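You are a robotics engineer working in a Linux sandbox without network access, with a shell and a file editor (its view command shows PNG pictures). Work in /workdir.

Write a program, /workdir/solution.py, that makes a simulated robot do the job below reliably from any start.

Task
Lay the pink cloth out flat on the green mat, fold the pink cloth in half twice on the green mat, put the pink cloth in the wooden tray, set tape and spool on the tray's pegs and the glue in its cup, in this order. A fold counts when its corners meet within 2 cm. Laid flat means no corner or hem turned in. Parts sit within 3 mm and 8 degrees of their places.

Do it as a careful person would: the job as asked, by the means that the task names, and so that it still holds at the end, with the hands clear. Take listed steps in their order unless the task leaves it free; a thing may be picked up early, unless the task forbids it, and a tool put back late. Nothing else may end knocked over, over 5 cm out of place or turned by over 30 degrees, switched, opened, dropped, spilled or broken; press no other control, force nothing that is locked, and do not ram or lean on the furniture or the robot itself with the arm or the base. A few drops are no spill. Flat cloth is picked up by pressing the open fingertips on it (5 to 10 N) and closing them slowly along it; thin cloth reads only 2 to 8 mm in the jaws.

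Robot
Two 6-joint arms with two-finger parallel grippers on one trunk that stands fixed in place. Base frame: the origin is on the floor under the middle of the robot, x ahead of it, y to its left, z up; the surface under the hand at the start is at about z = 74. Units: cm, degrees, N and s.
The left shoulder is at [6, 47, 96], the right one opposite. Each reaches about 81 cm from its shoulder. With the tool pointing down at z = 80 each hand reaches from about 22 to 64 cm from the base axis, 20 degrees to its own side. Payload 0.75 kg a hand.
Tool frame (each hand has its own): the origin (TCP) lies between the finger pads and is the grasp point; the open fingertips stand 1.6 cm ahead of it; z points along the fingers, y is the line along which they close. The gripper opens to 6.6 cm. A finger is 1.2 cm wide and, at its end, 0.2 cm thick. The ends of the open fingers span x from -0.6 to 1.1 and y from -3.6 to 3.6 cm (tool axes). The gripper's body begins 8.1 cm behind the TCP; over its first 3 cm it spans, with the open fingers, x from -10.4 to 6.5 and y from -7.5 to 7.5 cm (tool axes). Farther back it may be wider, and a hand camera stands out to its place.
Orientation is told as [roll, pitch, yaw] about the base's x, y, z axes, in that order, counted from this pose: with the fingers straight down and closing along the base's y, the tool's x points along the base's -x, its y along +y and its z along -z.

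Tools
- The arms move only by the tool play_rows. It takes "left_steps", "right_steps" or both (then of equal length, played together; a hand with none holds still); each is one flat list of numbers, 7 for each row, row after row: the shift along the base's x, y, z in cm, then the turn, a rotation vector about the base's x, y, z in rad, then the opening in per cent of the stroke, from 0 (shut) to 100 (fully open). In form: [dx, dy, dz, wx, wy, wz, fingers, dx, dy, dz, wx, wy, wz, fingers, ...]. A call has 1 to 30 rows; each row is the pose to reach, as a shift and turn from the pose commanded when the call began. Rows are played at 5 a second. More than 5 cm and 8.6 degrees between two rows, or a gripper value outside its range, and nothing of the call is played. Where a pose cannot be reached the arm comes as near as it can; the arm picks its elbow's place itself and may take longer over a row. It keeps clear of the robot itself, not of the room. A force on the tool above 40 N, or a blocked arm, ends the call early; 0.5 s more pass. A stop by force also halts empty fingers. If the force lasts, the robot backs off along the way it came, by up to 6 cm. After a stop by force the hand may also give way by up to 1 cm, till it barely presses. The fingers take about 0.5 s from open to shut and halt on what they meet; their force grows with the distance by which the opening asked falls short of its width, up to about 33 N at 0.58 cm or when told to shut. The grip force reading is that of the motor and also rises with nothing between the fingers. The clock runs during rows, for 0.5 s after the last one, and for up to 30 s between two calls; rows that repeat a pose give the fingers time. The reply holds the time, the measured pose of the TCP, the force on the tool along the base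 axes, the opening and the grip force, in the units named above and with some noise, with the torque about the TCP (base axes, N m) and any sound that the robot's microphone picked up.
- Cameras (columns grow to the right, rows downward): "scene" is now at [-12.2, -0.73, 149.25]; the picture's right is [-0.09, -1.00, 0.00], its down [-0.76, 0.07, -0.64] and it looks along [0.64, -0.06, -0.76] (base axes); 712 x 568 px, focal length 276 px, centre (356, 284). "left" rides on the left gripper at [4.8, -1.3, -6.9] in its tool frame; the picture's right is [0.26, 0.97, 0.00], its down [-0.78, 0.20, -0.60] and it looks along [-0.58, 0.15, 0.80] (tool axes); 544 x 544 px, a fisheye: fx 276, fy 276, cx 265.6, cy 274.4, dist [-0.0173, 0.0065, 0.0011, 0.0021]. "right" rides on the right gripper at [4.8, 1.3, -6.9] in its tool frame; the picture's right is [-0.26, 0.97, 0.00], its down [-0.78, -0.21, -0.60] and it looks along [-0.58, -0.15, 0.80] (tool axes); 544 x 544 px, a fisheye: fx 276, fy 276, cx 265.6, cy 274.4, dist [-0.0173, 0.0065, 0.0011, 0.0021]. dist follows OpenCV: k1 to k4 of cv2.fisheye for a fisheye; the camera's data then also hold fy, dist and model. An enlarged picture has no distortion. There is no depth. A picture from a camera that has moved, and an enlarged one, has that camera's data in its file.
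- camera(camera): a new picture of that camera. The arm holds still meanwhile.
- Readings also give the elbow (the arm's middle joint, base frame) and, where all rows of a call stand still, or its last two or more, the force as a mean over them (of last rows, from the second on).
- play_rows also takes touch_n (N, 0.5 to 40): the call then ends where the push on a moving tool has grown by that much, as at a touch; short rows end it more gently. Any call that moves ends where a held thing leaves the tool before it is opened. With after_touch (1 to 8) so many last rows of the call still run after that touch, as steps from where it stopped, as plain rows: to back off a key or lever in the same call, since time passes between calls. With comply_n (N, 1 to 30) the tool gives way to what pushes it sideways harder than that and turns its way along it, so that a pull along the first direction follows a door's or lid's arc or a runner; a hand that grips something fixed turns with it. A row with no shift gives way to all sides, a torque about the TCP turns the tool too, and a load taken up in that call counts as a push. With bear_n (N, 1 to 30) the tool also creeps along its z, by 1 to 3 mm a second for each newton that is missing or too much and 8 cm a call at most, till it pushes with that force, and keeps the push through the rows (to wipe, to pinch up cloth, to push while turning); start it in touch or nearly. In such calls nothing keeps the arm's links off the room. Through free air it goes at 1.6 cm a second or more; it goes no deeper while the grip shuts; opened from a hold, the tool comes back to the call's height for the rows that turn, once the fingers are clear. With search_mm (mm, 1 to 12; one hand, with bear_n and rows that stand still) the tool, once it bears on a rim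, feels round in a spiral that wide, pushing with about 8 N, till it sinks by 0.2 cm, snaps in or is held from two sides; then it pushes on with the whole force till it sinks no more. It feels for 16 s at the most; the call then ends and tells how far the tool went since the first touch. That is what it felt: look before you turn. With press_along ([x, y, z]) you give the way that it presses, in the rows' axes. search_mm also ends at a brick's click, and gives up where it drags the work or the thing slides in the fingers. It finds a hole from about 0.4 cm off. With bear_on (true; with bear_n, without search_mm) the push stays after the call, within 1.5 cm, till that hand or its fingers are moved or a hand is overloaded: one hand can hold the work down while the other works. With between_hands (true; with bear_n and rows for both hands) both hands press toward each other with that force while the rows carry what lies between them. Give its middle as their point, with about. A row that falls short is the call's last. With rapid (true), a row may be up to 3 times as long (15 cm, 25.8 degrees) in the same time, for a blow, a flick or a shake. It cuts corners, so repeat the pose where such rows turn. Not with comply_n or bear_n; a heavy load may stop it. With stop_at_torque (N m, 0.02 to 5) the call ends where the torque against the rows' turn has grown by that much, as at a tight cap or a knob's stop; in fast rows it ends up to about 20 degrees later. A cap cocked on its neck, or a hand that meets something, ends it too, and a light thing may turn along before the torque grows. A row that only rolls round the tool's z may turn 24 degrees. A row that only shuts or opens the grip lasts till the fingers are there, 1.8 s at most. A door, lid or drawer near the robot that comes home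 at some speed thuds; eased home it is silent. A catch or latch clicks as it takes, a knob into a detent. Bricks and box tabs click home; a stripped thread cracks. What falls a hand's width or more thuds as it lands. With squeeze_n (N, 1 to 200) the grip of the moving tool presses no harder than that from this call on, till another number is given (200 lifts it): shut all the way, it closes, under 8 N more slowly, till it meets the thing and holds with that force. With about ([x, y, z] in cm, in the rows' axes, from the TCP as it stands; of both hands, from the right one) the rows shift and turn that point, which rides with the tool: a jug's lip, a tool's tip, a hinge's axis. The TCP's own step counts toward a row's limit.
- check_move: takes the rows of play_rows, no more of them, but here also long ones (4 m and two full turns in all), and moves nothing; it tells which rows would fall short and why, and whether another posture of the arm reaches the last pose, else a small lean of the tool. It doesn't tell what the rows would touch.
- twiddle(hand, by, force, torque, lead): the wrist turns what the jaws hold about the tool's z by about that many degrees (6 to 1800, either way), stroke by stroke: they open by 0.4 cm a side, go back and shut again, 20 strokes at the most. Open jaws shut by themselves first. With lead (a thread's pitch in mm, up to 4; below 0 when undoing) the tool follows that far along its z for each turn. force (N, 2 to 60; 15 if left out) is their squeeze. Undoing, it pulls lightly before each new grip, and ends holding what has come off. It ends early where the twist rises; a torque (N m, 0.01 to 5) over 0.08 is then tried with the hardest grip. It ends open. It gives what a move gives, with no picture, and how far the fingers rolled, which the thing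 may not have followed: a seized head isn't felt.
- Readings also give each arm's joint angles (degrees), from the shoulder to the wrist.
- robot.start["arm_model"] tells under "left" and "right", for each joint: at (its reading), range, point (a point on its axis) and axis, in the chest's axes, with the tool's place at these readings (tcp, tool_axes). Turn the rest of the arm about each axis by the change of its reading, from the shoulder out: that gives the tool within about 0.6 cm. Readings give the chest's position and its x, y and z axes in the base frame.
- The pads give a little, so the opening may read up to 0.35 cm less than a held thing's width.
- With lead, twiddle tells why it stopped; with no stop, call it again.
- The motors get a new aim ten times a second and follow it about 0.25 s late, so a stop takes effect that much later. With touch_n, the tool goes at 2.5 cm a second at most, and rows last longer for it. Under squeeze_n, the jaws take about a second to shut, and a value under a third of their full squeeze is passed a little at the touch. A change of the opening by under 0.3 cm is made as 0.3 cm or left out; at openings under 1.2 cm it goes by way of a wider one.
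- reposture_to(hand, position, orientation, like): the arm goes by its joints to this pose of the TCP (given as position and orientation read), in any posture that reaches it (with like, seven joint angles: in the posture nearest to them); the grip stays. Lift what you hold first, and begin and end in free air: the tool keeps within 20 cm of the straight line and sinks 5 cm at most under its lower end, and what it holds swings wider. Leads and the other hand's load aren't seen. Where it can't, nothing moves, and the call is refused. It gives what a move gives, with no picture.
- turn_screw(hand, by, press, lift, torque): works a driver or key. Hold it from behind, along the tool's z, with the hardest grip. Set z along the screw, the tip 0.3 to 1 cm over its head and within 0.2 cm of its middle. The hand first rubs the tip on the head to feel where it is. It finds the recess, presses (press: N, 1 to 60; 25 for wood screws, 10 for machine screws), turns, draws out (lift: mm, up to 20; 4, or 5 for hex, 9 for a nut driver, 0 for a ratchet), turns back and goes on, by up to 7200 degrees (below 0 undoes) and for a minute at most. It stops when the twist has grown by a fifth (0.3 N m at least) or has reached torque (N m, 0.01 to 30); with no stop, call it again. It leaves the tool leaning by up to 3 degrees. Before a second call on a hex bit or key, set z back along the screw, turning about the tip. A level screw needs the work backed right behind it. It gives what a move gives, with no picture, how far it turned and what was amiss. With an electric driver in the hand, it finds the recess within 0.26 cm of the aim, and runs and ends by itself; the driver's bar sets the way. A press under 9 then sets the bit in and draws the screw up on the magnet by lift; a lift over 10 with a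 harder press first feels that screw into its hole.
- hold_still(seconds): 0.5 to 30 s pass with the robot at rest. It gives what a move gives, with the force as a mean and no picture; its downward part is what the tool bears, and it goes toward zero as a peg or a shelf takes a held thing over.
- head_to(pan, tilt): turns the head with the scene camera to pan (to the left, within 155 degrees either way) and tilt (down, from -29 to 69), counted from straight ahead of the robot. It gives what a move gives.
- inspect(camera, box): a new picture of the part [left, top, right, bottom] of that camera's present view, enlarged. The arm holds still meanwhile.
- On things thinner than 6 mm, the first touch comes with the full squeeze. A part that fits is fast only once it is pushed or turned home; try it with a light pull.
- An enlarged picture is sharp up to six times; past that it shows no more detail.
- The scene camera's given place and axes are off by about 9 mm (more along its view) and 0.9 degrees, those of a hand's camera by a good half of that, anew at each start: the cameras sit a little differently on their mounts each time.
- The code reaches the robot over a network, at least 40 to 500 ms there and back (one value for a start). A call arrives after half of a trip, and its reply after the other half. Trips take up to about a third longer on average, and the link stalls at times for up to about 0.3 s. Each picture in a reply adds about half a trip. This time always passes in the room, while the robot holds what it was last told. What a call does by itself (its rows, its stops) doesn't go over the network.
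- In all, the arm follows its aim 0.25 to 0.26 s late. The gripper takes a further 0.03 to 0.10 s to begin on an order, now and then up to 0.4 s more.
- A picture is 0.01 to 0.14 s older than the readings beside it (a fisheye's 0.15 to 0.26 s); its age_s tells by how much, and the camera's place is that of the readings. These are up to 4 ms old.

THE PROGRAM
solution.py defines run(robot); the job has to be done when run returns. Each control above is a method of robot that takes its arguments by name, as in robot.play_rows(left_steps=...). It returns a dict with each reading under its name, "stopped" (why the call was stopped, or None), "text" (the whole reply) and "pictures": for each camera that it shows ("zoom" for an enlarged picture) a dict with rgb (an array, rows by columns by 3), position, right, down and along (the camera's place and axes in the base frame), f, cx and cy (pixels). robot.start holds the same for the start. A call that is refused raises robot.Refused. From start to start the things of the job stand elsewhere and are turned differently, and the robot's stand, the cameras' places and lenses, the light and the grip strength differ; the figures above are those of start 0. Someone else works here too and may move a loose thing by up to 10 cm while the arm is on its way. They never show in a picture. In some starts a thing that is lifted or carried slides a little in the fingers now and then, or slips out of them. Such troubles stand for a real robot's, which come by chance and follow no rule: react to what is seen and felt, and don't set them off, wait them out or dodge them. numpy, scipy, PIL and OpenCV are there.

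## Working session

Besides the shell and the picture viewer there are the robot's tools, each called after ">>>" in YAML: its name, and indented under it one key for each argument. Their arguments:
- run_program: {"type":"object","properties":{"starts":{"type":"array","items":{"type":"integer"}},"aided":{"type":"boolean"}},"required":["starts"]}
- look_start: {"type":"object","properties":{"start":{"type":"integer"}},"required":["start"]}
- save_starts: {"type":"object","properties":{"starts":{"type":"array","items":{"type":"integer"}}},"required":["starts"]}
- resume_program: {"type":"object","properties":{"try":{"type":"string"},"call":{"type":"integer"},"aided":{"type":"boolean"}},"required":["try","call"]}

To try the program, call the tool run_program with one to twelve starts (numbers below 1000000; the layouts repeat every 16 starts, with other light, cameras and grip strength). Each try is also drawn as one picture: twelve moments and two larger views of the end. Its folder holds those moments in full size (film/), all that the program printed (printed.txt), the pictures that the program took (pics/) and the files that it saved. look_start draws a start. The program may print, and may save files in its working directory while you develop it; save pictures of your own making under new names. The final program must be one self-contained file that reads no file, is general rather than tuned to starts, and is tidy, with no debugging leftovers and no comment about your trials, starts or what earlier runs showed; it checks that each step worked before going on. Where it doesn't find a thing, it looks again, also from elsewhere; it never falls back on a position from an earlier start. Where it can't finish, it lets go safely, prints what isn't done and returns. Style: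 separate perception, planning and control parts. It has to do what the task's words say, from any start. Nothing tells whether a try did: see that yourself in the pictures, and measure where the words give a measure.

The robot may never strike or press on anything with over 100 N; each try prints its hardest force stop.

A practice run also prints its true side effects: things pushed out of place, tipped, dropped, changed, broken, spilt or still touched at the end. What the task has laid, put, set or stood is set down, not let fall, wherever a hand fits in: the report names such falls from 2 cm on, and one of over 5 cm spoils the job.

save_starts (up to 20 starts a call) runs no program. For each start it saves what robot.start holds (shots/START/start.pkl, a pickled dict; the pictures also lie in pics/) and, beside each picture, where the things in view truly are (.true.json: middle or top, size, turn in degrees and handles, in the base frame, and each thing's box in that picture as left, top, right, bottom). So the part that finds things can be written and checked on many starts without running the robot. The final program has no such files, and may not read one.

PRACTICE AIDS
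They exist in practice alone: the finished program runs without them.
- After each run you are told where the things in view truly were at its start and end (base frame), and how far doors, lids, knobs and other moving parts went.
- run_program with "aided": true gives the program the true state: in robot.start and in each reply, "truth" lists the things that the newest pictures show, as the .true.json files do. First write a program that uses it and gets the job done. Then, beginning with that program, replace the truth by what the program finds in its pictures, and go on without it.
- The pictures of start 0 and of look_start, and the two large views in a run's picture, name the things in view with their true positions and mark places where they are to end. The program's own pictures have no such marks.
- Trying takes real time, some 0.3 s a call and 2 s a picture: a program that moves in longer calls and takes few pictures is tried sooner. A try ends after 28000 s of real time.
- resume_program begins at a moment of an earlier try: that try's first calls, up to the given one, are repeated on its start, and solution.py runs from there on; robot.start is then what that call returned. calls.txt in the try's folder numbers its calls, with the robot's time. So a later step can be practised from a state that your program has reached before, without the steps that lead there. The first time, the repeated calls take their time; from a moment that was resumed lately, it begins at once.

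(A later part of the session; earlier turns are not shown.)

```bash
cd /workdir; wc -l src/*.py dev/*.py; cat src/10_base.py src/20_cloth_vision.py
```

```text
  285 src/10_base.py
   61 src/20_cloth_vision.py
  142 src/40_arm.py
   38 src/50_plan.py
  218 src/60_control.py
  119 src/70_spread.py
   35 dev/a1.py
   16 dev/a2.py
   42 dev/a3.py
   61 dev/a4.py
   16 dev/a5.py
   17 dev/a6.py
   35 dev/cam.py
   24 dev/e1.py
   30 dev/e2.py
   20 dev/e3.py
   22 dev/e4.py
   40 dev/grid.py
   75 dev/harness.py
   79 dev/lib0.py
   13 dev/mont.py
    2 dev/r1.py
 1390 total
"""Spread, fold and stow a cloth, then set tape, spool and glue on the tray's fittings.

Parts: geometry, perception, arm model, planning, control, and the steps of the job.
Units are cm, degrees and N in the base frame; joint angles are in radians.
"""
import copy
import itertools
import math
from typing import NamedTuple

import cv2
import numpy as np
from scipy.optimize import least_squares
from scipy.spatial.transform import Rotation

SIDES = ("left", "right")
OTHER = {"left": "right", "right": "left"}
SIGN = {"left": 1.0, "right": -1.0}
UP = np.array([0.0, 0.0, 1.0])

TABLE_Z = 74.0
MAT_Z = 74.2
MAT_HALF = 23.0                  # the mat's lines are 2 cm apart and end 2 cm inside its edge
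STROKE = 6.6
TIP_AHEAD = 1.6                  # from the TCP to the fingertips
TIP_CORNER_X = 0.93              # tool x of the fingertip corner that the hand camera sees
TIP_MIDDLE_X = 0.35
TOOL_DOWN = np.diag([-1.0, 1.0, -1.0])


class Trouble(Exception):
    """A step did not go as planned and has to be looked at again."""


# ======================================================================== geometry

def norm(v):
    return float(np.linalg.norm(v))


def unit(v):
    return np.asarray(v, float) / max(norm(v), 1e-9)


def wrap(angle, period=360.0):
    return (angle + period / 2) % period - period / 2


def bearing(v):
    return math.degrees(math.atan2(v[1], v[0]))


def toward(angle):
    return np.array([math.cos(math.radians(angle)), math.sin(math.radians(angle))])


def cross2(a, b):
    return a[..., 0] * b[..., 1] - a[..., 1] * b[..., 0]


def at(xy, z):
    return np.array([xy[0], xy[1], z], float)


def turn(axes, angles):
    return Rotation.from_euler(axes, angles, degrees=True).as_matrix()


def turn_by(vector):
    return Rotation.from_rotvec(vector).as_matrix()


def turn_vector(matrix):
    return Rotation.from_matrix(matrix).as_rotvec()


class Frame(NamedTuple):
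    """A place and heading on the table."""
    origin: np.ndarray
    yaw: float

    def to_base(self, local):
        return np.asarray(local, float) @ turn("z", self.yaw)[:2, :2].T + self.origin

    def to_local(self, xy):
        return (np.asarray(xy, float)[..., :2] - self.origin) @ turn("z", self.yaw)[:2, :2]


class View:
    """A picture with its camera's lens and pose."""

    def __init__(self, picture):
        self.rgb = np.ascontiguousarray(picture["rgb"])
        self.p = np.array(picture["position"], float)
        axes = np.array([picture["right"], picture["down"], picture["along"]], float).T
        self.R = Rotation.from_matrix(axes).as_matrix()
        self.f = float(picture["f"])
        self.centre = np.array([picture["cx"], picture["cy"]], float) - 0.5
        fisheye = picture.get("model") == "fisheye"
        self.lens = [*np.asarray(picture["dist"], float)[::-1], 1.0] if fisheye else None

    def posed(self, p, R):
        view = copy.copy(self)
        view.p, view.R = p, R
        return view

    def rays(self, pixels):
        m = (np.asarray(pixels, float) - self.centre) / self.f
        radius = np.maximum(np.linalg.norm(m, axis=-1, keepdims=True), 1e-9)
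        angle = np.arctan(radius)
        if self.lens is not None:
            for _ in range(8):
                angle = radius / np.polyval(self.lens, angle * angle)
        return np.concatenate([m / radius * np.sin(angle), np.cos(angle)], -1) @ self.R.T

    def on_level(self, pixels, z):
        rays = self.rays(pixels)
        return (self.p + rays * ((z - self.p[2]) / np.minimum(rays[..., 2:], -1e-3)))[..., :2]

    def pixels(self, points):
        q = (np.asarray(points, float) - self.p) @ self.R
        if self.lens is None:
            return q[..., :2] / np.maximum(q[..., 2:], 1e-3) * self.f + self.centre
        radius = np.maximum(np.linalg.norm(q[..., :2], axis=-1, keepdims=True), 1e-9)
        angle = np.arctan2(radius, q[..., 2:])
        return q[..., :2] / radius * angle * np.polyval(self.lens, angle * angle) * self.f + self.centre

    def sample(self, image, points):
        uv = self.pixels(points).astype(np.float32)
        return cv2.remap(image, uv[..., 0], uv[..., 1], cv2.INTER_LINEAR)


class TopView:
    """A square of one level, redrawn from above: far is up and left is left."""

    def __init__(self, view, centre, half, z, cell=0.1):
        self.corner, self.cell = np.asarray(centre[:2], float) + half, cell
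        steps = np.arange(int(2 * half / cell)) * cell
        x, y = np.meshgrid(self.corner[0] - steps, self.corner[1] - steps, indexing="ij")
        self.rgb = view.sample(view.rgb, np.stack([x, y, np.full_like(x, z)], -1))

    def to_base(self, pixels):
        return self.corner - np.asarray(pixels, float)[..., ::-1] * self.cell

    def to_pixels(self, xy):
        return ((self.corner - np.asarray(xy, float)[..., :2]) / self.cell)[..., ::-1]


# ======================================================================== perception: mat and fingers

def colour_mask(rgb, hues, saturation, value, blur=1.0):
    """Pixels with a hue (0 to 180, may wrap round) in this range and enough colour and light."""
    h, s, v = cv2.split(cv2.cvtColor(cv2.GaussianBlur(rgb, (0, 0), blur), cv2.COLOR_RGB2HSV))
    within = (h.astype(int) - hues[0]) % 180 <= (hues[1] - hues[0]) % 180
    return (within & (s >= saturation) & (v >= value)).astype(np.uint8)


def disc(size):
    return cv2.getStructuringElement(cv2.MORPH_ELLIPSE, (size, size))


def largest_contour(mask):
    contours, _ = cv2.findContours(mask, cv2.RETR_EXTERNAL, cv2.CHAIN_APPROX_NONE)
    return max(contours, key=cv2.contourArea) if contours else None


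def mat_mask(rgb):
    return cv2.morphologyEx(colour_mask(rgb, (66, 95), 45, 35, 1.5), cv2.MORPH_CLOSE, disc(5))


def line_points(rgb):
    """Points on the mat's bright lines, with the lines' directions, in pixels."""
    light = np.log(cv2.GaussianBlur(rgb[..., :2].astype(np.float32).sum(2), (0, 0), 1.3) + 8)
    gx, gy = (cv2.Sobel(light, cv2.CV_32F, *order) / 8 for order in ((1, 0), (0, 1)))
    xx, xy, yy = (cv2.Sobel(light, cv2.CV_32F, *order) / 4 for order in ((2, 0), (1, 1), (0, 2)))
    spread = np.hypot((xx - yy) / 2, xy)
    across, along = (xx + yy) / 2 - spread, (xx + yy) / 2 + spread
    angle = 0.5 * np.arctan2(-2 * xy, yy - xx)
    offset = -(gx * np.cos(angle) + gy * np.sin(angle)) / np.minimum(across, -1e-6)
    crest = (across < -0.008) & (np.abs(along) < -0.25 * across) & (np.abs(offset) < 0.55)
    v, u = np.nonzero(crest & (cv2.erode(mat_mask(rgb), disc(11)) > 0))
    keep = slice(None, None, max(1, len(u) // 2000))
    v, u = v[keep], u[keep]
    normal = np.c_[np.cos(angle[v, u]), np.sin(angle[v, u])]
    return np.c_[u, v] + normal * offset[v, u][:, None], normal[:, ::-1] * [1, -1]


def fit_grid(view, yaw, rough):
    """Camera pose from the mat's lines.

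    Returns the camera's axes in the mat's frame, its place over the mat's middle modulo the
    2 cm pitch, and its height; None if too few lines fit. With rough, the given axes may be
    several degrees off.
    """
    pixels, tangents = line_points(view.rgb)
    to_mat = turn("z", -yaw)
    rays = view.rays(pixels) @ to_mat.T
    planes = np.cross(rays, view.rays(pixels + tangents) @ to_mat.T)
    steep = rays[:, 2] < -0.4
    rays, planes = rays[steep], planes[steep] / np.linalg.norm(planes[steep], axis=1, keepdims=True)
    if len(rays) < 150:
        return None

    def slant(w):
        turned = planes @ turn_by(w).T
        return turned[:, :2][np.arange(len(turned)), np.abs(turned[:, :2]).argmin(1)]

    w = np.zeros(3)
    for scale in (0.1, 0.03) if rough else ():
        w = least_squares(lambda w: np.r_[slant(w), 0.3 * w], w, loss="cauchy", f_scale=scale).x
    straight = np.abs(slant(w)) < 0.12
    axis = np.abs((planes @ turn_by(w).T)[straight, :2]).argmax(1)
    rays = rays[straight]
    if min(axis.sum(), (1 - axis).sum()) < 50:
        return None
    weight = rays[:, 2] ** 2

    def slopes(w):
        turned = rays @ turn_by(w).T
        return turned[np.arange(len(rays)), axis] / -turned[:, 2]

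    def misses(x):
        return wrap(x[5] * slopes(x[:3]) + x[3:5][axis] + 1.0, 2.0) * weight

    height = view.p[2] - MAT_Z
    heights = height + np.arange(-1.0, 1.0, 0.015) * (2.5 + 0.03 * height)
    waves = np.exp(1j * np.pi * heights[:, None] * slopes(w)) * weight
    sums = np.stack([waves[:, axis == k].sum(1) for k in (0, 1)], 1)
    best = np.abs(sums).sum(1).argmax()
    x = np.r_[w, 1.0 - np.angle(sums[best]) / np.pi, heights[best]]
    for scale in (0.2, 0.05):
        x = least_squares(misses, x, loss="cauchy", f_scale=scale).x
    if np.mean(np.abs(misses(x)) / weight < 0.15) < 0.8:
        return None
    return turn_by(x[:3]) @ to_mat @ view.R, x[3:5], x[5]


def find_mat(view):
    """The mat's frame, from its far and side edges: the robot may hide the near one."""
    top = TopView(view, (50.0, 0.0), 60.0, MAT_Z, 0.15)
    contour = largest_contour(cv2.morphologyEx(mat_mask(top.rgb), cv2.MORPH_OPEN, disc(15)))
    if contour is None or cv2.contourArea(contour) * top.cell ** 2 < 1.5 * MAT_HALF ** 2:
        return None
    edge = top.to_base(contour[:, 0]).astype(np.float32)
    box = cv2.boxPoints(cv2.minAreaRect(edge))
    axes = Frame(np.zeros(2), wrap(bearing(box[1] - box[0]), 90.0))
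    local = axes.to_local(edge)
    middle = [local[:, 0].max() - MAT_HALF, (local[:, 1].max() + local[:, 1].min()) / 2]
    return Frame(axes.to_base(middle), axes.yaw)


def locate_on_mat(view, mat):
    """The view with the camera pose that the mat's lines and edges give, or None."""
    fit = fit_grid(view, mat.yaw, rough=True)
    if fit is None:
        return None
    R, phase, height = fit
    guess = mat.to_local(view.p)
    guess = guess + wrap(phase - guess, 2.0)
    pixels = np.mgrid[4:view.rgb.shape[1]:4, 4:view.rgb.shape[0]:4].reshape(2, -1).T
    green = mat_mask(view.rgb)[pixels[:, 1], pixels[:, 0]] > 0
    lit = green | (view.rgb[pixels[:, 1], pixels[:, 0]].max(1) > 45)
    ground = view.posed(at(guess, height), R).on_level(pixels[lit], 0.0)
    shifts = np.array(list(itertools.product((-4.0, -2.0, 0.0, 2.0, 4.0), repeat=2)))
    wrong = [np.sum((np.abs(ground + s).max(1) < MAT_HALF) != green[lit]) + 3 * s @ s for s in shifts]
    place = mat.to_base(guess + shifts[np.argmin(wrong)])
    return view.posed(at(place, MAT_Z + height), turn("z", mat.yaw) @ R)


def find_fingertips(view):
    """Pixels of the two open fingertips' corners; the view is posed in the tool frame."""
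    light = np.log(cv2.GaussianBlur(view.rgb[..., 1], (0, 0), 0.8).astype(np.float32) + 12)
    light = np.clip((light - 2.4) * 80, 0, 255).astype(np.uint8)
    tips = []
    for sign in (-1, 1):
        corner = np.array([TIP_CORNER_X, sign * STROKE / 2, TIP_AHEAD])
        start = view.pixels(corner).round().astype(int) - 55
        window = light[start[1]:start[1] + 110, start[0]:start[0] + 110]
        _, dark = cv2.threshold(window, 0, 1, cv2.THRESH_BINARY_INV + cv2.THRESH_OTSU)
        edge = largest_contour(dark)[:, 0] + start
        outward = unit(view.pixels(corner + [0.1, -0.05 * sign, 0.05]) - view.pixels(corner))
        reach = edge @ outward
        tips.append(edge[reach > reach.max() - 1.0].mean(0) + 1.5 * outward)
    return np.array(tips)


# ======================================================================== perception: cloth

class Corner(NamedTuple):
    xy: np.ndarray
    inward: np.ndarray
    angle: float


def cloth_mask(rgb):
    return cv2.morphologyEx(colour_mask(rgb, (156, 3), 45, 70), cv2.MORPH_OPEN, disc(3))


class Outline:
    """The cloth's silhouette on the table, as evenly spaced points, counter-clockwise."""
    PITCH = 0.2

    def __init__(self, points):
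        if cv2.contourArea(points.astype(np.float32), oriented=True) < 0:
            points = points[::-1]
        loop = np.vstack([points, points[:1]])
        run = np.r_[0.0, np.cumsum(np.linalg.norm(np.diff(loop, axis=0), axis=1))]
        steps = np.arange(0.0, run[-1], self.PITCH)
        self.points = np.c_[np.interp(steps, run, loop[:, 0]), np.interp(steps, run, loop[:, 1])]
        self.area = cv2.contourArea(self.points.astype(np.float32))
        self.middle = cv2.minAreaRect(self.points.astype(np.float32))[0] * np.ones(2)

    def depth(self, xy):
        """How far inside the outline a point lies; below zero outside."""
        return cv2.pointPolygonTest(self.points.astype(np.float32), (float(xy[0]), float(xy[1])), True)

    def legs(self, length):
        k = int(length / self.PITCH)
        return np.roll(self.points, -k, 0) - self.points, np.roll(self.points, k, 0) - self.points

    def angles(self, length):
        ahead, behind = self.legs(length)
        return np.degrees(np.arctan2(cross2(ahead, behind), (ahead * behind).sum(1))) % 360.0

    def corner_at(self, index):
        ahead = self.legs(3.5)[0][index]
        angle = self.angles(3.5)[index]
        return Corner(self.points[index], toward(bearing(ahead) + angle / 2), angle)

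    def corners(self, widest=135.0):
        angles = (self.angles(1.2) + self.angles(2.6)) / 2
        least = np.min([np.roll(angles, k) for k in range(-10, 11)], 0)
        return [self.corner_at(i) for i in np.nonzero((angles == least) & (angles < widest))[0]]

    def farthest(self, score):
        """The corner at the point with the highest score."""
        return self.corner_at(int(np.argmax(score(self.points))))


def find_cloth(view, centre, half, z=MAT_Z + 0.3):
    top = TopView(view, centre, half, z)
    contour = largest_contour(cloth_mask(top.rgb))
    if contour is None or cv2.contourArea(contour) * top.cell ** 2 < 12.0:
        return None
    return Outline(top.to_base(cv2.approxPolyDP(contour, 1.0, True)[:, 0]))
```

```bash
cd /workdir; cat src/40_arm.py src/50_plan.py
```

```text
# ======================================================================== arm model

class Place(NamedTuple):
    """Where a hand is to be: its TCP, the heading of its front, and the fingers' tilt toward it."""
    p: np.ndarray
    heading: float
    tilt: float = 0.0

    def moved(self, shift):
        return self._replace(p=self.p + shift)

    def at_height(self, z):
        return self._replace(p=at(self.p, z))


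class Arm:
    """Kinematics of one arm, and the errors of its readings as learnt from views of the mat."""

    # Joint zeros (6), give under gravity (3), base shift (3), camera shift (3) and turn (3).
    USUAL = np.r_[np.radians([0, 1.0, -1.2, 0, 0, 0, -0.6, 1.9, 0.0]), np.zeros(9)]
    SPREAD = np.r_[np.radians([1.5, 1, 1, 4, 3, 4, 0.3, 0.4, 0.3]), 1.5, 1.5, 0.3, 0.7, 0.7, 0.9,
                   np.radians([0.4, 0.4, 0.4])]
    FRICTION = np.radians([0.22, 0.68, 0.52, 0.3, 0.42, 0.28])
    WRIST_REACH = 58.3

    def __init__(self, side, start):
        model = start["arm_model"][side]
        points = np.array(model["point"], float)
        self.shoulder = np.array(start["chest position"], float) + points[1]
        self.upper, self.fore = norm(points[3] - points[1]), norm(points[5] - points[3])
        self.hand = norm(np.array(model["tcp"]) - points[5])
        self.side = side
        p, R = self.read_pose(start)
        camera = View(start["pictures"][side])
        self.mount_p, self.mount_R = R.T @ (camera.p - p), R.T @ camera.R
        self.errors = self.USUAL.copy()
        self.sightings, self.tip_rays = [], []

    def read_pose(self, reply):
        return (np.array(reply[self.side + "_position"], float),
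                turn("xyz", reply[self.side + "_orientation"]) @ TOOL_DOWN)

    def forward(self, q):
        q = np.asarray(q, float)
        waist, upper, fore = q[..., 0], q[..., 1], q[..., 1] + q[..., 2]
        R = (Rotation.from_euler("ZY", np.stack([waist, fore], -1))
             * Rotation.from_euler("ZYZ", q[..., 3:])).as_matrix()
        out = self.upper * np.sin(upper) + self.fore * np.sin(fore)
        rise = self.upper * np.cos(upper) + self.fore * np.cos(fore)
        wrist = self.shoulder + np.stack([out * np.cos(waist), out * np.sin(waist), rise], -1)
        return wrist + self.hand * R[..., 2], R

    def inverse(self, p, R):
        wrist = p - self.hand * R[:, 2] - self.shoulder
        a, b = self.upper, self.fore
        d = min(norm(wrist), a + b - 0.3)
        waist = math.atan2(wrist[1], wrist[0])
        upper = math.atan2(norm(wrist[:2]), wrist[2]) - math.acos((a * a + d * d - b * b) / (2 * a * d))
        elbow = math.pi - math.acos((a * a + b * b - d * d) / (2 * a * b))
        forearm = Rotation.from_euler("ZY", [waist, upper + elbow])
        return np.r_[waist, upper, elbow, (forearm.inv() * Rotation.from_matrix(R)).as_euler("ZYZ")]

    def deviation(self, q, errors):
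        """True minus read joint angles."""
        fore = q[..., 1] + q[..., 2]
        hand = 8.0 * np.sin(fore + q[..., 4])
        elbow = self.fore * np.sin(fore) + hand
        shoulder = self.upper * np.sin(q[..., 1]) + elbow
        zero = np.zeros_like(hand)
        give = np.stack([zero, errors[6] * shoulder, errors[7] * elbow, zero, errors[8] * hand, zero], -1)
        return errors[:6] + give / 50.0

    def true_pose(self, q, errors=None):
        errors = self.errors if errors is None else errors
        p, R = self.forward(q + self.deviation(q, errors))
        return p + errors[9:12], R

    def camera_pose(self, q, errors):
        p, R = self.true_pose(q, errors)
        return p + R @ (self.mount_p + errors[12:15]), R @ turn_by(errors[15:]) @ self.mount_R

    def joints_for(self, place):
        """The joint readings at which the hand truly is at this place."""
        q = self.inverse(place.p - self.errors[9:12], self.rotation(place))
        return q - self.deviation(q, self.errors)

    def joints_at(self, view):
        R = view.R @ self.mount_R.T
        return self.inverse(view.p - R @ self.mount_p, R)

    def corrected(self, view):
        return view.posed(*self.camera_pose(self.joints_at(view), self.errors))

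    def learn_fingertips(self, view):
        in_tool = view.posed(self.mount_p, self.mount_R)
        self.tip_rays.append(in_tool.rays(find_fingertips(in_tool)))

    def learn(self, view, located):
        """Take in one picture whose true camera pose is known, and fit the errors anew."""
        self.sightings.append((self.joints_at(view), located.p, located.R))
        q, places, axes = (np.array(column) for column in zip(*self.sightings))
        tips = np.array([[TIP_CORNER_X, sign * STROKE / 2, TIP_AHEAD] for sign in (-1, 1)])
        rays = np.median(self.tip_rays, 0) if self.tip_rays else np.zeros((2, 3))

        def misfit(x):
            errors = self.USUAL + x * self.SPREAD
            p, R = self.camera_pose(q, errors)
            tip_miss = np.cross(rays @ turn_by(errors[15:]).T, tips - self.mount_p - errors[12:15])
            return np.r_[(p - places).ravel() / 0.06, turn_vector(R @ axes.transpose(0, 2, 1)).ravel() / 0.002,
                         tip_miss.ravel() / 0.03, x]

        start = (self.errors - self.USUAL) / self.SPREAD
        self.errors = self.USUAL + least_squares(misfit, start, loss="soft_l1", f_scale=3.0).x * self.SPREAD

    def azimuth(self, p):
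        return bearing(np.asarray(p[:2]) - self.shoulder[:2])

    def spin(self, p, heading):
        return wrap(heading - self.azimuth(p))

    def overreach(self, p, fingers):
        """How far the wrist would be beyond its reach with the fingers pointing this way."""
        return np.linalg.norm(p - self.hand * fingers - self.shoulder, axis=-1) - self.WRIST_REACH

    def rotation(self, place):
        """The tool's axes at a place, leaning outward by as much as the reach demands."""
        R = turn("ZY", [place.heading, -place.tilt]) @ TOOL_DOWN
        if self.overreach(place.p, R[:, 2]) <= 0:
            return R
        axis = at(toward(self.azimuth(place.p) - 90.0), 0.0)
        leans = turn_by(np.radians(np.arange(0.0, 85.0, 0.5))[:, None] * axis) @ R
        beyond = np.maximum(self.overreach(place.p, leans[:, :, 2]), 0.0)
        return leans[beyond.argmin()]

    def level_tilt(self, p, heading):
        """The least tilt that reaches p with both fingertips equally high, or None."""
        for tilt in sorted(range(-34, 45, 2), key=abs):
            if self.overreach(p, turn("ZY", [heading, -tilt]) @ -UP) <= -0.2:
                return float(tilt)
        return None


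# ======================================================================== planning

class Pinch(NamedTuple):
    """Fingertips pressed on the cloth round a point, and the opening they start from."""
    place: Place
    middle: np.ndarray
    width: float

    def contacts(self):
        across = toward(self.place.heading + 90.0) * self.width / 2
        return np.array([self.middle + across, self.middle - across])


def tips_on(xy, z, heading, tilt):
    """The place at which the fingertips' lowest edge is at this point."""
    R = turn("ZY", [heading, -tilt]) @ TOOL_DOWN
    edge = TIP_MIDDLE_X + 0.55 * np.clip(tilt / 6.0, -1.0, 1.0)
    return Place(at(xy, z) - R @ [edge, 0.0, TIP_AHEAD], heading, tilt)


def plan_pinch(arm, corner, width=6.0, turns=(0, 20, -20, 45, -45, 180, 135, -135, 90, -90)):
    """A pinch with both fingertips on the cloth next to a corner, or None if out of reach."""
    half_angle = math.radians(np.clip(corner.angle, 70.0, 140.0) / 2)
    best = None
    for rank, swing in enumerate(turns):
        heading = bearing(corner.inward) + swing
        across = abs(math.cos(math.radians(swing))) * width / 2
        along = abs(math.sin(math.radians(swing))) * width / 2
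        middle = corner.xy + corner.inward * (along + across / math.tan(half_angle) + 0.6 / math.sin(half_angle))
        tilt = arm.level_tilt(at(middle, MAT_Z + 5.0), heading)
        if tilt is None or abs(arm.spin(middle, heading)) > 140.0:
            continue
        cost = 6.0 * rank + abs(tilt)
        if best is None or cost < best[0]:
            best = cost, Pinch(tips_on(middle, MAT_Z, heading, tilt), middle, width)
```

```bash
cd /workdir; cat src/60_control.py src/70_spread.py dev/harness.py dev/r1.py
```

```text
# ======================================================================== control

class Rig:
    """Moves the hands in true coordinates and takes calibrated pictures."""

    def __init__(self, robot):
        self.robot, self.reply = robot, robot.start
        self.arms = {side: Arm(side, robot.start) for side in SIDES}
        self.lag = {side: np.zeros(6) for side in SIDES}
        self.opening = {side: STROKE for side in SIDES}
        self.aim = {}
        for side, arm in self.arms.items():
            p, R = arm.read_pose(robot.start)
            self.aim[side] = Place(p, bearing(-R[:, 0]))
        self.scene = self.given_scene = View(robot.start["pictures"]["scene"])
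        self.mat = None

    # ---- readings

    def joints(self, side):
        arm = self.arms[side]
        return arm.inverse(*arm.read_pose(self.reply))

    def pose(self, side):
        return self.arms[side].true_pose(self.joints(side))

    def place(self, side):
        return self.aim[side]._replace(p=self.pose(side)[0])

    def tips(self, side):
        p, R = self.pose(side)
        return p + R @ [TIP_MIDDLE_X, 0.0, TIP_AHEAD]

    def width(self, side):
        return self.reply[side + "_width"]

    # ---- pictures

    def scene_view(self, points):
        """An enlarged picture of the scene camera that shows these points."""
        pixels = self.scene.pixels(points)
        size = np.array(self.scene.rgb.shape[1::-1])
        box = np.r_[np.clip(pixels.min(0), 0, size - 20), np.clip(pixels.max(0), 20, size)]
        reply = self.robot.inspect(camera="scene", box=[int(v) for v in box])
        return View(reply["pictures"]["zoom"]).posed(self.scene.p, self.scene.R)

    def table_view(self, centre, half, height=5.0):
        half = np.broadcast_to(half, 2)
        return self.scene_view([at(centre[:2] + half * [i, j], z) for i in (-1, 1) for j in (-1, 1)
                                for z in (TABLE_Z, TABLE_Z + height)])

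    def hand_view(self, side, learn=False):
        """A hand camera's picture; with learn, the mat in it also refines the arm's model."""
        arm = self.arms[side]
        view = View(self.robot.camera(camera=side)["pictures"][side])
        if learn:
            guess = arm.corrected(view)
            located = locate_on_mat(guess, self.mat)
            if located and (len(arm.sightings) < 3 or norm(located.p - guess.p) < 1.0):
                if len(arm.tip_rays) < 5 and self.width(side) > STROKE - 0.1:
                    arm.learn_fingertips(view)
                arm.learn(view, located)
        return arm.corrected(view)

    # ---- motion

    def _leg(self, starts, ends, speed):
        """Joint readings for the rows of one straight leg, the same number for each hand."""
        spins = {s: [self.arms[s].spin(e.p, e.heading) for e in (starts[s], ends[s])] for s in ends}
        size = max(max(norm(ends[s].p - starts[s].p), abs(spins[s][1] - spins[s][0]) / 3,
                       abs(ends[s].tilt - starts[s].tilt) / 3) for s in ends)
        shares = np.linspace(0.0, 1.0, 2 + int(size / 1.5))
        tracks, effort = {}, np.full(len(shares) - 1, 1e-6)
        for side, end in ends.items():
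            arm, start, track = self.arms[side], starts[side], []
            for u in shares:
                p = start.p + u * (end.p - start.p)
                heading = arm.azimuth(p) + np.interp(u, (0, 1), spins[side])
                track.append(arm.joints_for(Place(p, heading, start.tilt + u * (end.tilt - start.tilt))))
            tracks[side] = np.unwrap(track, axis=0)
            p, R = arm.forward(tracks[side])
            turns = np.linalg.norm(turn_vector(R[1:] @ R[:-1].transpose(0, 2, 1)), axis=1)
            effort = np.max([effort, np.linalg.norm(np.diff(p, axis=0), axis=1) / speed, np.degrees(turns) / 6.8], 0)
        run = np.r_[0.0, np.cumsum(effort)]
        marks = np.linspace(0.0, run[-1], math.ceil(run[-1]) + 1)
        return {s: np.array([np.interp(marks, run, joint) for joint in t.T]).T for s, t in tracks.items()}

    def _commands(self, side, track):
        """Commanded joints for a track, led ahead of it by each joint's friction band."""
        now = self.joints(side)
        fade = np.clip(1.0 - np.arange(len(track)) / min(len(track) - 1, 6), 0.0, 1.0)[:, None]
        track = track + fade * (now - track[0])
        lags, anchor = [self.lag[side]], now.copy()
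        for q in track[1:]:
            moves = np.abs(q - anchor) > 0.001
            lags.append(np.where(moves, np.sign(q - anchor) * Arm.FRICTION, lags[-1]))
            anchor[moves] = q[moves]
        self.lag[side] = lags[-1]
        return track + np.array(lags)

    def follow(self, paths, speed=3.6, settle=0, opening=None, may_stop=False, **options):
        """Moves one or both hands through lists of places; speed is in cm a row."""
        starts, legs = {side: self.place(side) for side in paths}, []
        for ends in zip(*paths.values()):
            ends = dict(zip(paths, ends))
            legs.append(self._leg(starts, ends, speed))
            starts = ends
        poses = {}
        for side in paths:
            track = np.vstack([legs[0][side][:1]] + [leg[side][1:] for leg in legs])
            poses[side] = self._commands(side, track)
            self.aim[side] = starts[side]
            if opening is not None:
                self.opening[side] = opening
        while self._too_long(poses).any():
            gaps = np.nonzero(self._too_long(poses))[0]
            poses = {s: np.insert(q, gaps + 1, (q[gaps] + q[gaps + 1]) / 2, 0) for s, q in poses.items()}
        poses = {s: self.arms[s].forward(np.vstack([q] + [q[-1:]] * settle)) for s, q in poses.items()}
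        count = len(next(iter(poses.values()))[0]) - 1
        bounds = np.linspace(0, count, math.ceil(count / 30) + 1).round().astype(int)
        for first, last in zip(bounds[:-1], bounds[1:]):
            rows = {side: np.c_[p[first + 1:last + 1] - p[first], turn_vector(R[first + 1:last + 1] @ R[first].T),
                                np.full(last - first, self.opening[side])] for side, (p, R) in poses.items()}
            stopped = self.play(rows, **options)
            if stopped:
                for side in paths:
                    self.lag[side] = np.zeros(6)
                    self.aim[side] = self.place(side)._replace(heading=bearing(self.pose(side)[1][:, 1]) - 90.0)
                if may_stop:
                    return stopped
                raise Trouble(stopped)
        return None

    def _too_long(self, commands):
        long = False
        for side, q in commands.items():
            p, R = self.arms[side].forward(q)
            turns = np.linalg.norm(turn_vector(R[1:] @ R[:-1].transpose(0, 2, 1)), axis=1)
            long = long | (np.linalg.norm(np.diff(p, axis=0), axis=1) > 4.9) | (np.degrees(turns) > 8.4)
        return long

    def play(self, rows, **options):
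        """Plays rows whose last column is the opening in cm; returns why it stopped, if it did."""
        scale = [1, 1, 1, 1, 1, 1, 100.0 / STROKE]
        steps = {side + "_steps": [round(float(v), 5) for v in (np.asarray(r) * scale).ravel()]
                 for side, r in rows.items()}
        self.reply = self.robot.play_rows(**steps, **options)
        return self.reply["stopped"]

    def go(self, side, *places, **options):
        return self.follow({side: places}, **options)

    def reach(self, side, place, tolerance, tries=3, speed=2.0):
        """Goes to a place and corrects until the hand is there."""
        for _ in range(tries):
            if norm(self.pose(side)[0] - place.p) < tolerance:
                break
            self.go(side, place, settle=1, speed=speed)

    def fingers(self, sides, *openings, **options):
        """Works the fingers through these openings while the hands stand still."""
        for side in sides:
            self.opening[side] = openings[-1]
        return self.play({side: [[0, 0, 0, 0, 0, 0, w] for w in openings] for side in sides}, **options)

    def rest_place(self, side):
        p = at(self.arms[side].shoulder[:2] + 27.0 * toward(-SIGN[side] * 8.0), 104.0)
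        return Place(p, self.arms[side].azimuth(p))

    def park(self, *sides):
        """Lifts open hands and takes them out of the scene camera's way."""
        raised = {s: self.place(s).at_height(max(self.place(s).p[2], 88.0)) for s in sides}
        self.follow({s: [raised[s], self.rest_place(s)] for s in sides})

    def pinch(self, side, pinch, force=6.0):
        """Presses the open fingertips on the cloth and shuts them along it."""
        self.go(side, pinch.place.moved(0.7 * UP), opening=pinch.width, speed=2.0, settle=1)
        self.reach(side, pinch.place.moved(0.7 * UP), 0.3, tries=1)
        widths = [pinch.width] * 5 + [0.7 * pinch.width, 0.4 * pinch.width, 0.0]
        return self.fingers([side], *widths, bear_n=force, press_along=[0, 0, -1])

    def holds_cloth(self, side):
        return self.opening[side] == 0.0 and self.width(side) > 0.06

    # ---- calibration

    def calibrate(self):
        """Ties the scene camera and both arms to the mat, whose lines give true poses."""
        self.follow({side: [self.rest_place(side)] for side in SIDES}, opening=STROKE)
        self.scene = self.given_scene = View(self.robot.camera(camera="scene")["pictures"]["scene"])
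        mat = find_mat(self.scene)
        if mat is None:
            raise Trouble("the mat is not in view")
        view = self.table_view(mat.origin, MAT_HALF + 4.0, 0.0)
        mat = find_mat(view) or mat
        fit = fit_grid(view, mat.yaw, rough=False)
        if fit is not None:
            R, phase, height = fit
            view = view.posed(at(view.p, MAT_Z + height), turn("z", mat.yaw) @ R)
            mat = mat._replace(origin=(find_mat(view) or mat).origin)
            mat = mat._replace(origin=mat.to_base(wrap(mat.to_local(view.p) - phase, 2.0)))
            self.scene = self.scene.posed(view.p, view.R)
        self.mat = mat
        near = ((-15, 16, 88, 0), (-14, 17, 84, 55), (6, 17, 85, -10), (-3, 4, 86, -35))
        turns = {"left": (0, 1, 2, 3), "right": (3, 2, 1, 0)}
        for step in range(4):
            paths = {}
            for side in SIDES:
                x, y, z, spin = near[turns[side][step]]
                p = at(mat.to_base([x, SIGN[side] * y]), z)
                paths[side] = [Place(p, self.arms[side].azimuth(p) + SIGN[side] * spin)]
            self.follow(paths, settle=2)
            for side in SIDES:
                self.hand_view(side, learn=True)
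        if min(len(arm.sightings) for arm in self.arms.values()) < 2:
            raise Trouble("the hand cameras do not see the mat")


# ======================================================================== the job: cloth

class ClothWork:
    """Spreads the cloth by hanging it from its corners, folds it and carries it."""

    def __init__(self, rig):
        self.rig = rig
        self.contacts = {}

    def look(self):
        view = self.rig.table_view(np.array([47.0, 12.0]), (27.0, 48.0))
        outline = find_cloth(view, (47.0, 5.0), 60.0)
        if outline is None:
            raise Trouble("the cloth is not in view")
        return outline

    def let_go(self, *sides):
        self.rig.fingers(sides, 4.0)
        self.rig.park(*sides)

    def take(self, side, corner, radius=3.5, **style):
        """Pinches the cloth at a corner that the hand's camera confirms; tells whether it holds."""
        rig, arm = self.rig, self.rig.arms[side]
        pinch = plan_pinch(arm, corner, **style)
        if pinch is None:
            return False
        above = pinch.place.moved(7.0 * UP)
        rig.go(side, above.at_height(max(rig.place(side).p[2] - 8.0, 88.0)), above, opening=STROKE, settle=1)
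        outline = find_cloth(rig.hand_view(side, learn=True), corner.xy, 12.0)
        seen = [c for c in outline.corners(150.0) if norm(c.xy - corner.xy) < radius
                and c.inward @ corner.inward > 0.6] if outline else []
        if not seen:
            return False
        corner = min(seen, key=lambda c: norm(c.xy - corner.xy) + c.angle / 30.0)
        pinch = plan_pinch(arm, corner, **style) or pinch
        rig.pinch(side, pinch)
        self.contacts[side] = pinch.contacts()
        rig.go(side, rig.place(side).moved(3.0 * UP), may_stop=True)
        if rig.holds_cloth(side):
            return True
        rig.go(side, rig.place(side).moved(4.0 * UP), opening=STROKE)
        return False

    def take_some(self, side, choose, tries=4):
        for attempt in range(tries):
            corner = choose(self.look(), attempt)
            if corner is not None and self.take(side, corner):
                return
            self.rig.park(side)
        raise Trouble("no corner could be pinched")

    def trail_single(self, side):
        """Hangs the cloth from one hand and lays it down as a trail toward that hand's side."""
        rig, s = self.rig, SIGN[side]
        heading = -s * 75.0
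        rig.go(side, rig.place(side).at_height(100.0), Place(np.array([36.0, -s * 11.0, 117.0]), heading))
        rig.go(side, Place(np.array([37.0, s * 29.0, 78.5]), heading), speed=3.0)

    def trail_pair(self, span, depth, y, start_x, end_x):
        """Hangs the cloth taut between both hands and lays it down as a trail along x."""
        rig = self.rig
        now = {s: rig.place(s) for s in SIDES}
        swing = wrap(90.0 - bearing(now["left"].p - now["right"].p))
        headings = {s: now[s].heading + swing for s in SIDES}

        def pair(x, z):
            return {s: Place(np.array([x, y + SIGN[s] * span / 2, z]), headings[s]) for s in SIDES}

        top, low = pair(start_x, MAT_Z + depth + 4.0), pair(end_x, 77.2)
        rig.follow({s: [now[s].moved(10.0 * UP), top[s]] for s in SIDES}, settle=2)
        rig.follow({s: [low[s]] for s in SIDES}, speed=2.5)

    def taut_span(self, picker):
        anchor = self.rig.tips(OTHER[picker])[:2]
        return min(norm(c - anchor) for c in self.contacts[picker])

    def spread(self):
        rig, holder = self.rig, "left"
        rig.park(*SIDES)

        def heap_corner(outline, attempt):
            arm = rig.arms[holder]
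            corners = [c for c in outline.corners() if plan_pinch(arm, c)]
            corners.sort(key=lambda c: abs(c.angle - 80.0) + 0.4 * abs(arm.spin(c.xy, bearing(c.inward)))
                         - 3.0 * norm(c.xy - outline.middle))
            return corners[attempt % len(corners)] if corners else None

        self.take_some(holder, heap_corner)
        for _ in range(3):
            self.trail_single(holder)
            grip = rig.tips(holder)[:2]
            tip = self.look().farthest(lambda p: np.linalg.norm(p - grip, axis=1))
            print("trail", norm(tip.xy - grip))
            if norm(tip.xy - grip) > 35.0:
                break
            self.let_go(holder)
            holder = OTHER[holder]
            self.take_some(holder, lambda o, _: o.farthest(lambda p: np.linalg.norm(p - grip, axis=1)))
        picker = OTHER[holder]

        def side_corner(outline, attempt):
            tip = outline.farthest(lambda p: np.linalg.norm(p - grip, axis=1))
            axis = unit(tip.xy - grip)
            options = [outline.farthest(lambda p: np.where(np.linalg.norm(p - grip, axis=1) > 18.0,
                                                           s * cross2(axis, p - grip), -99)) for s in (1, -1)]
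            options.sort(key=lambda c: -abs(cross2(axis, c.xy - grip)) + c.angle / 30.0)
            return options[attempt // 2 % 2]

        self.take_some(picker, side_corner)
        self.trail_pair(self.taut_span(picker), 29.0, -SIGN[holder] * 5.0, 25.0, 54.0)
        self.look()
        self.let_go(picker)
        self.take_some(picker, lambda o, _: o.farthest(lambda p: -p[:, 0]))
        self.trail_pair(self.taut_span(picker), 31.0, -2.0, 60.0, 31.0)
        self.look()
        self.let_go(*SIDES)
        self.look()


# ======================================================================== dev harness
import time as _time, pickle as _pickle, traceback as _tb
np.set_printoptions(precision=1, suppress=True, linewidth=250)
_log = open("log.txt", "a")
_T0 = _time.time()
_S = {"t": 0.0, "n": 0, "call": 0, "pic": 0}
_print = print
def print(*a):
    _log.write("[%d %.0fs] " % (_S["call"], _S["t"]) + " ".join("%.2f" % x if isinstance(x, float) else str(x) for x in a) + "\n"); _log.flush()
class _Robot:
    def __init__(s, r): s._r = r; s.start = r.start; s.Refused = r.Refused
    def __getattr__(s, n):
        f = getattr(s._r, n)
        def g(**k):
            r = f(**k); _S["call"] += 1; _S["t"] = r.get("t", _S["t"])
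            if r.get("stopped"): print("   STOP", r["stopped"])
            if n == "play_rows":
                x = [l for l in r["text"].split("\n") if not l.startswith(("left", "right", "chest", "head", "t:", "stop"))]
                if x: print("   TEXT", x)
            if r.get("pictures"):
                _S["truth"] = r.get("truth") or []
            return r
        return g
def _truth(name):
    x = [t for t in _S.get("truth", []) if t["name"] == name]
    return x[-1] if x else None
def _save(name, rgb):
    _S["n"] += 1; n = "d%03d_%s.jpg" % (_S["n"], name); cv2.imwrite(n, np.ascontiguousarray(rgb[..., ::-1]), [1, 88]); return n
def _wrap(owner, name, after=None, before=None):
    f = owner[name] if isinstance(owner, dict) else getattr(owner, name)
    def g(*a, **k):
        if before: before(*a, **k)
        r = f(*a, **k)
        if after: after(r, *a, **k)
        return r
    if isinstance(owner, dict): owner[name] = g
    else: setattr(owner, name, g)
def _cloth_after(o, view, centre, half, *a, **k):
    hand = view.lens is not None
    top = TopView(view, centre, 14, MAT_Z + .3, .07) if hand else TopView(view, o.middle if o else centre, 28, MAT_Z + .3, .14)
    im = top.rgb.copy()
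    if o:
        cv2.polylines(im, [top.to_pixels(o.points).round().astype(np.int32)], True, (255, 255, 255), 1)
        for c in o.corners():
            cv2.line(im, *[tuple(top.to_pixels(p).round().astype(int).tolist()) for p in (c.xy, c.xy + 1.5 * c.inward)], (0, 0, 255), 1)
    t = _truth("pink cloth")
    if t:
        for i, c in enumerate(t["own_corners"]):
            u = top.to_pixels(np.array(c[:2]) + _S.get("shift", 0)).round().astype(int).tolist(); cv2.circle(im, u, 4, (255, 255, 0), 1); cv2.putText(im, str(i), (u[0] + 5, u[1]), 0, .4, (255, 255, 0))
    _S["top"] = top; _S["im"] = im; _S["name"] = _save("hand" if hand else "scene", im)
    if not hand: print("  look", _S["name"], o and "area %.0f" % o.area, t and t["own_corners"], t and t["lies_open"])
_wrap(globals(), "find_cloth", _cloth_after)
def _pinch_before(rig, side, pinch, *a, **k):
    for c in pinch.contacts(): cv2.circle(_S["im"], _S["top"].to_pixels(c).round().astype(int).tolist(), 4, (0, 255, 255), -1)
    cv2.imwrite(_S["name"], np.ascontiguousarray(_S["im"][..., ::-1]))
def _pinch_after(r, rig, side, pinch, *a, **k):
    p, R = rig.pose(side)
    print("  pinch", side, _S["name"], pinch.middle, "head %.0f tilt %.0f" % pinch.place[1:], "err", rig.tips(side) - at(pinch.middle, MAT_Z), "roll %.1f" % math.degrees(R[2, 1]), "w", rig.width(side), "F", rig.reply[side + "_wrist_force"])
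_wrap(Rig, "pinch", _pinch_after, _pinch_before)
_wrap(ClothWork, "take", lambda r, w, side, corner, *a, **k: print("  take", side, corner.xy, "ang %.0f" % corner.angle, "->", r, w.rig.width(side)))
def _cal_after(r, rig):
    t = _truth("green mat"); _S["rig"] = rig
    if t: _S["shift"] = rig.mat.origin - t["top"][:2]
    print("calibrated", rig.mat, _S.get("shift"), [len(a.sightings) for a in rig.arms.values()])
    _pickle.dump((rig.mat, rig.scene, rig.arms), open("rig.pkl", "wb")) if False else None
_wrap(Rig, "calibrate", _cal_after)
def _pair_after(r, w, *a, **k):
    print("  pair", a, [w.rig.reply[s + "_wrist_force"] for s in SIDES], [w.rig.width(s) for s in SIDES])
_wrap(ClothWork, "trail_pair", _pair_after)
_run = run
def run(robot):
    try: _run(_Robot(robot))
    except Exception: print(_tb.format_exc()); _print("EXC", _tb.format_exc()[-200:])
    print("real time %.0f" % (_time.time() - _T0))
def run(robot):
    rig=Rig(robot); rig.calibrate(); ClothWork(rig).spread()
```

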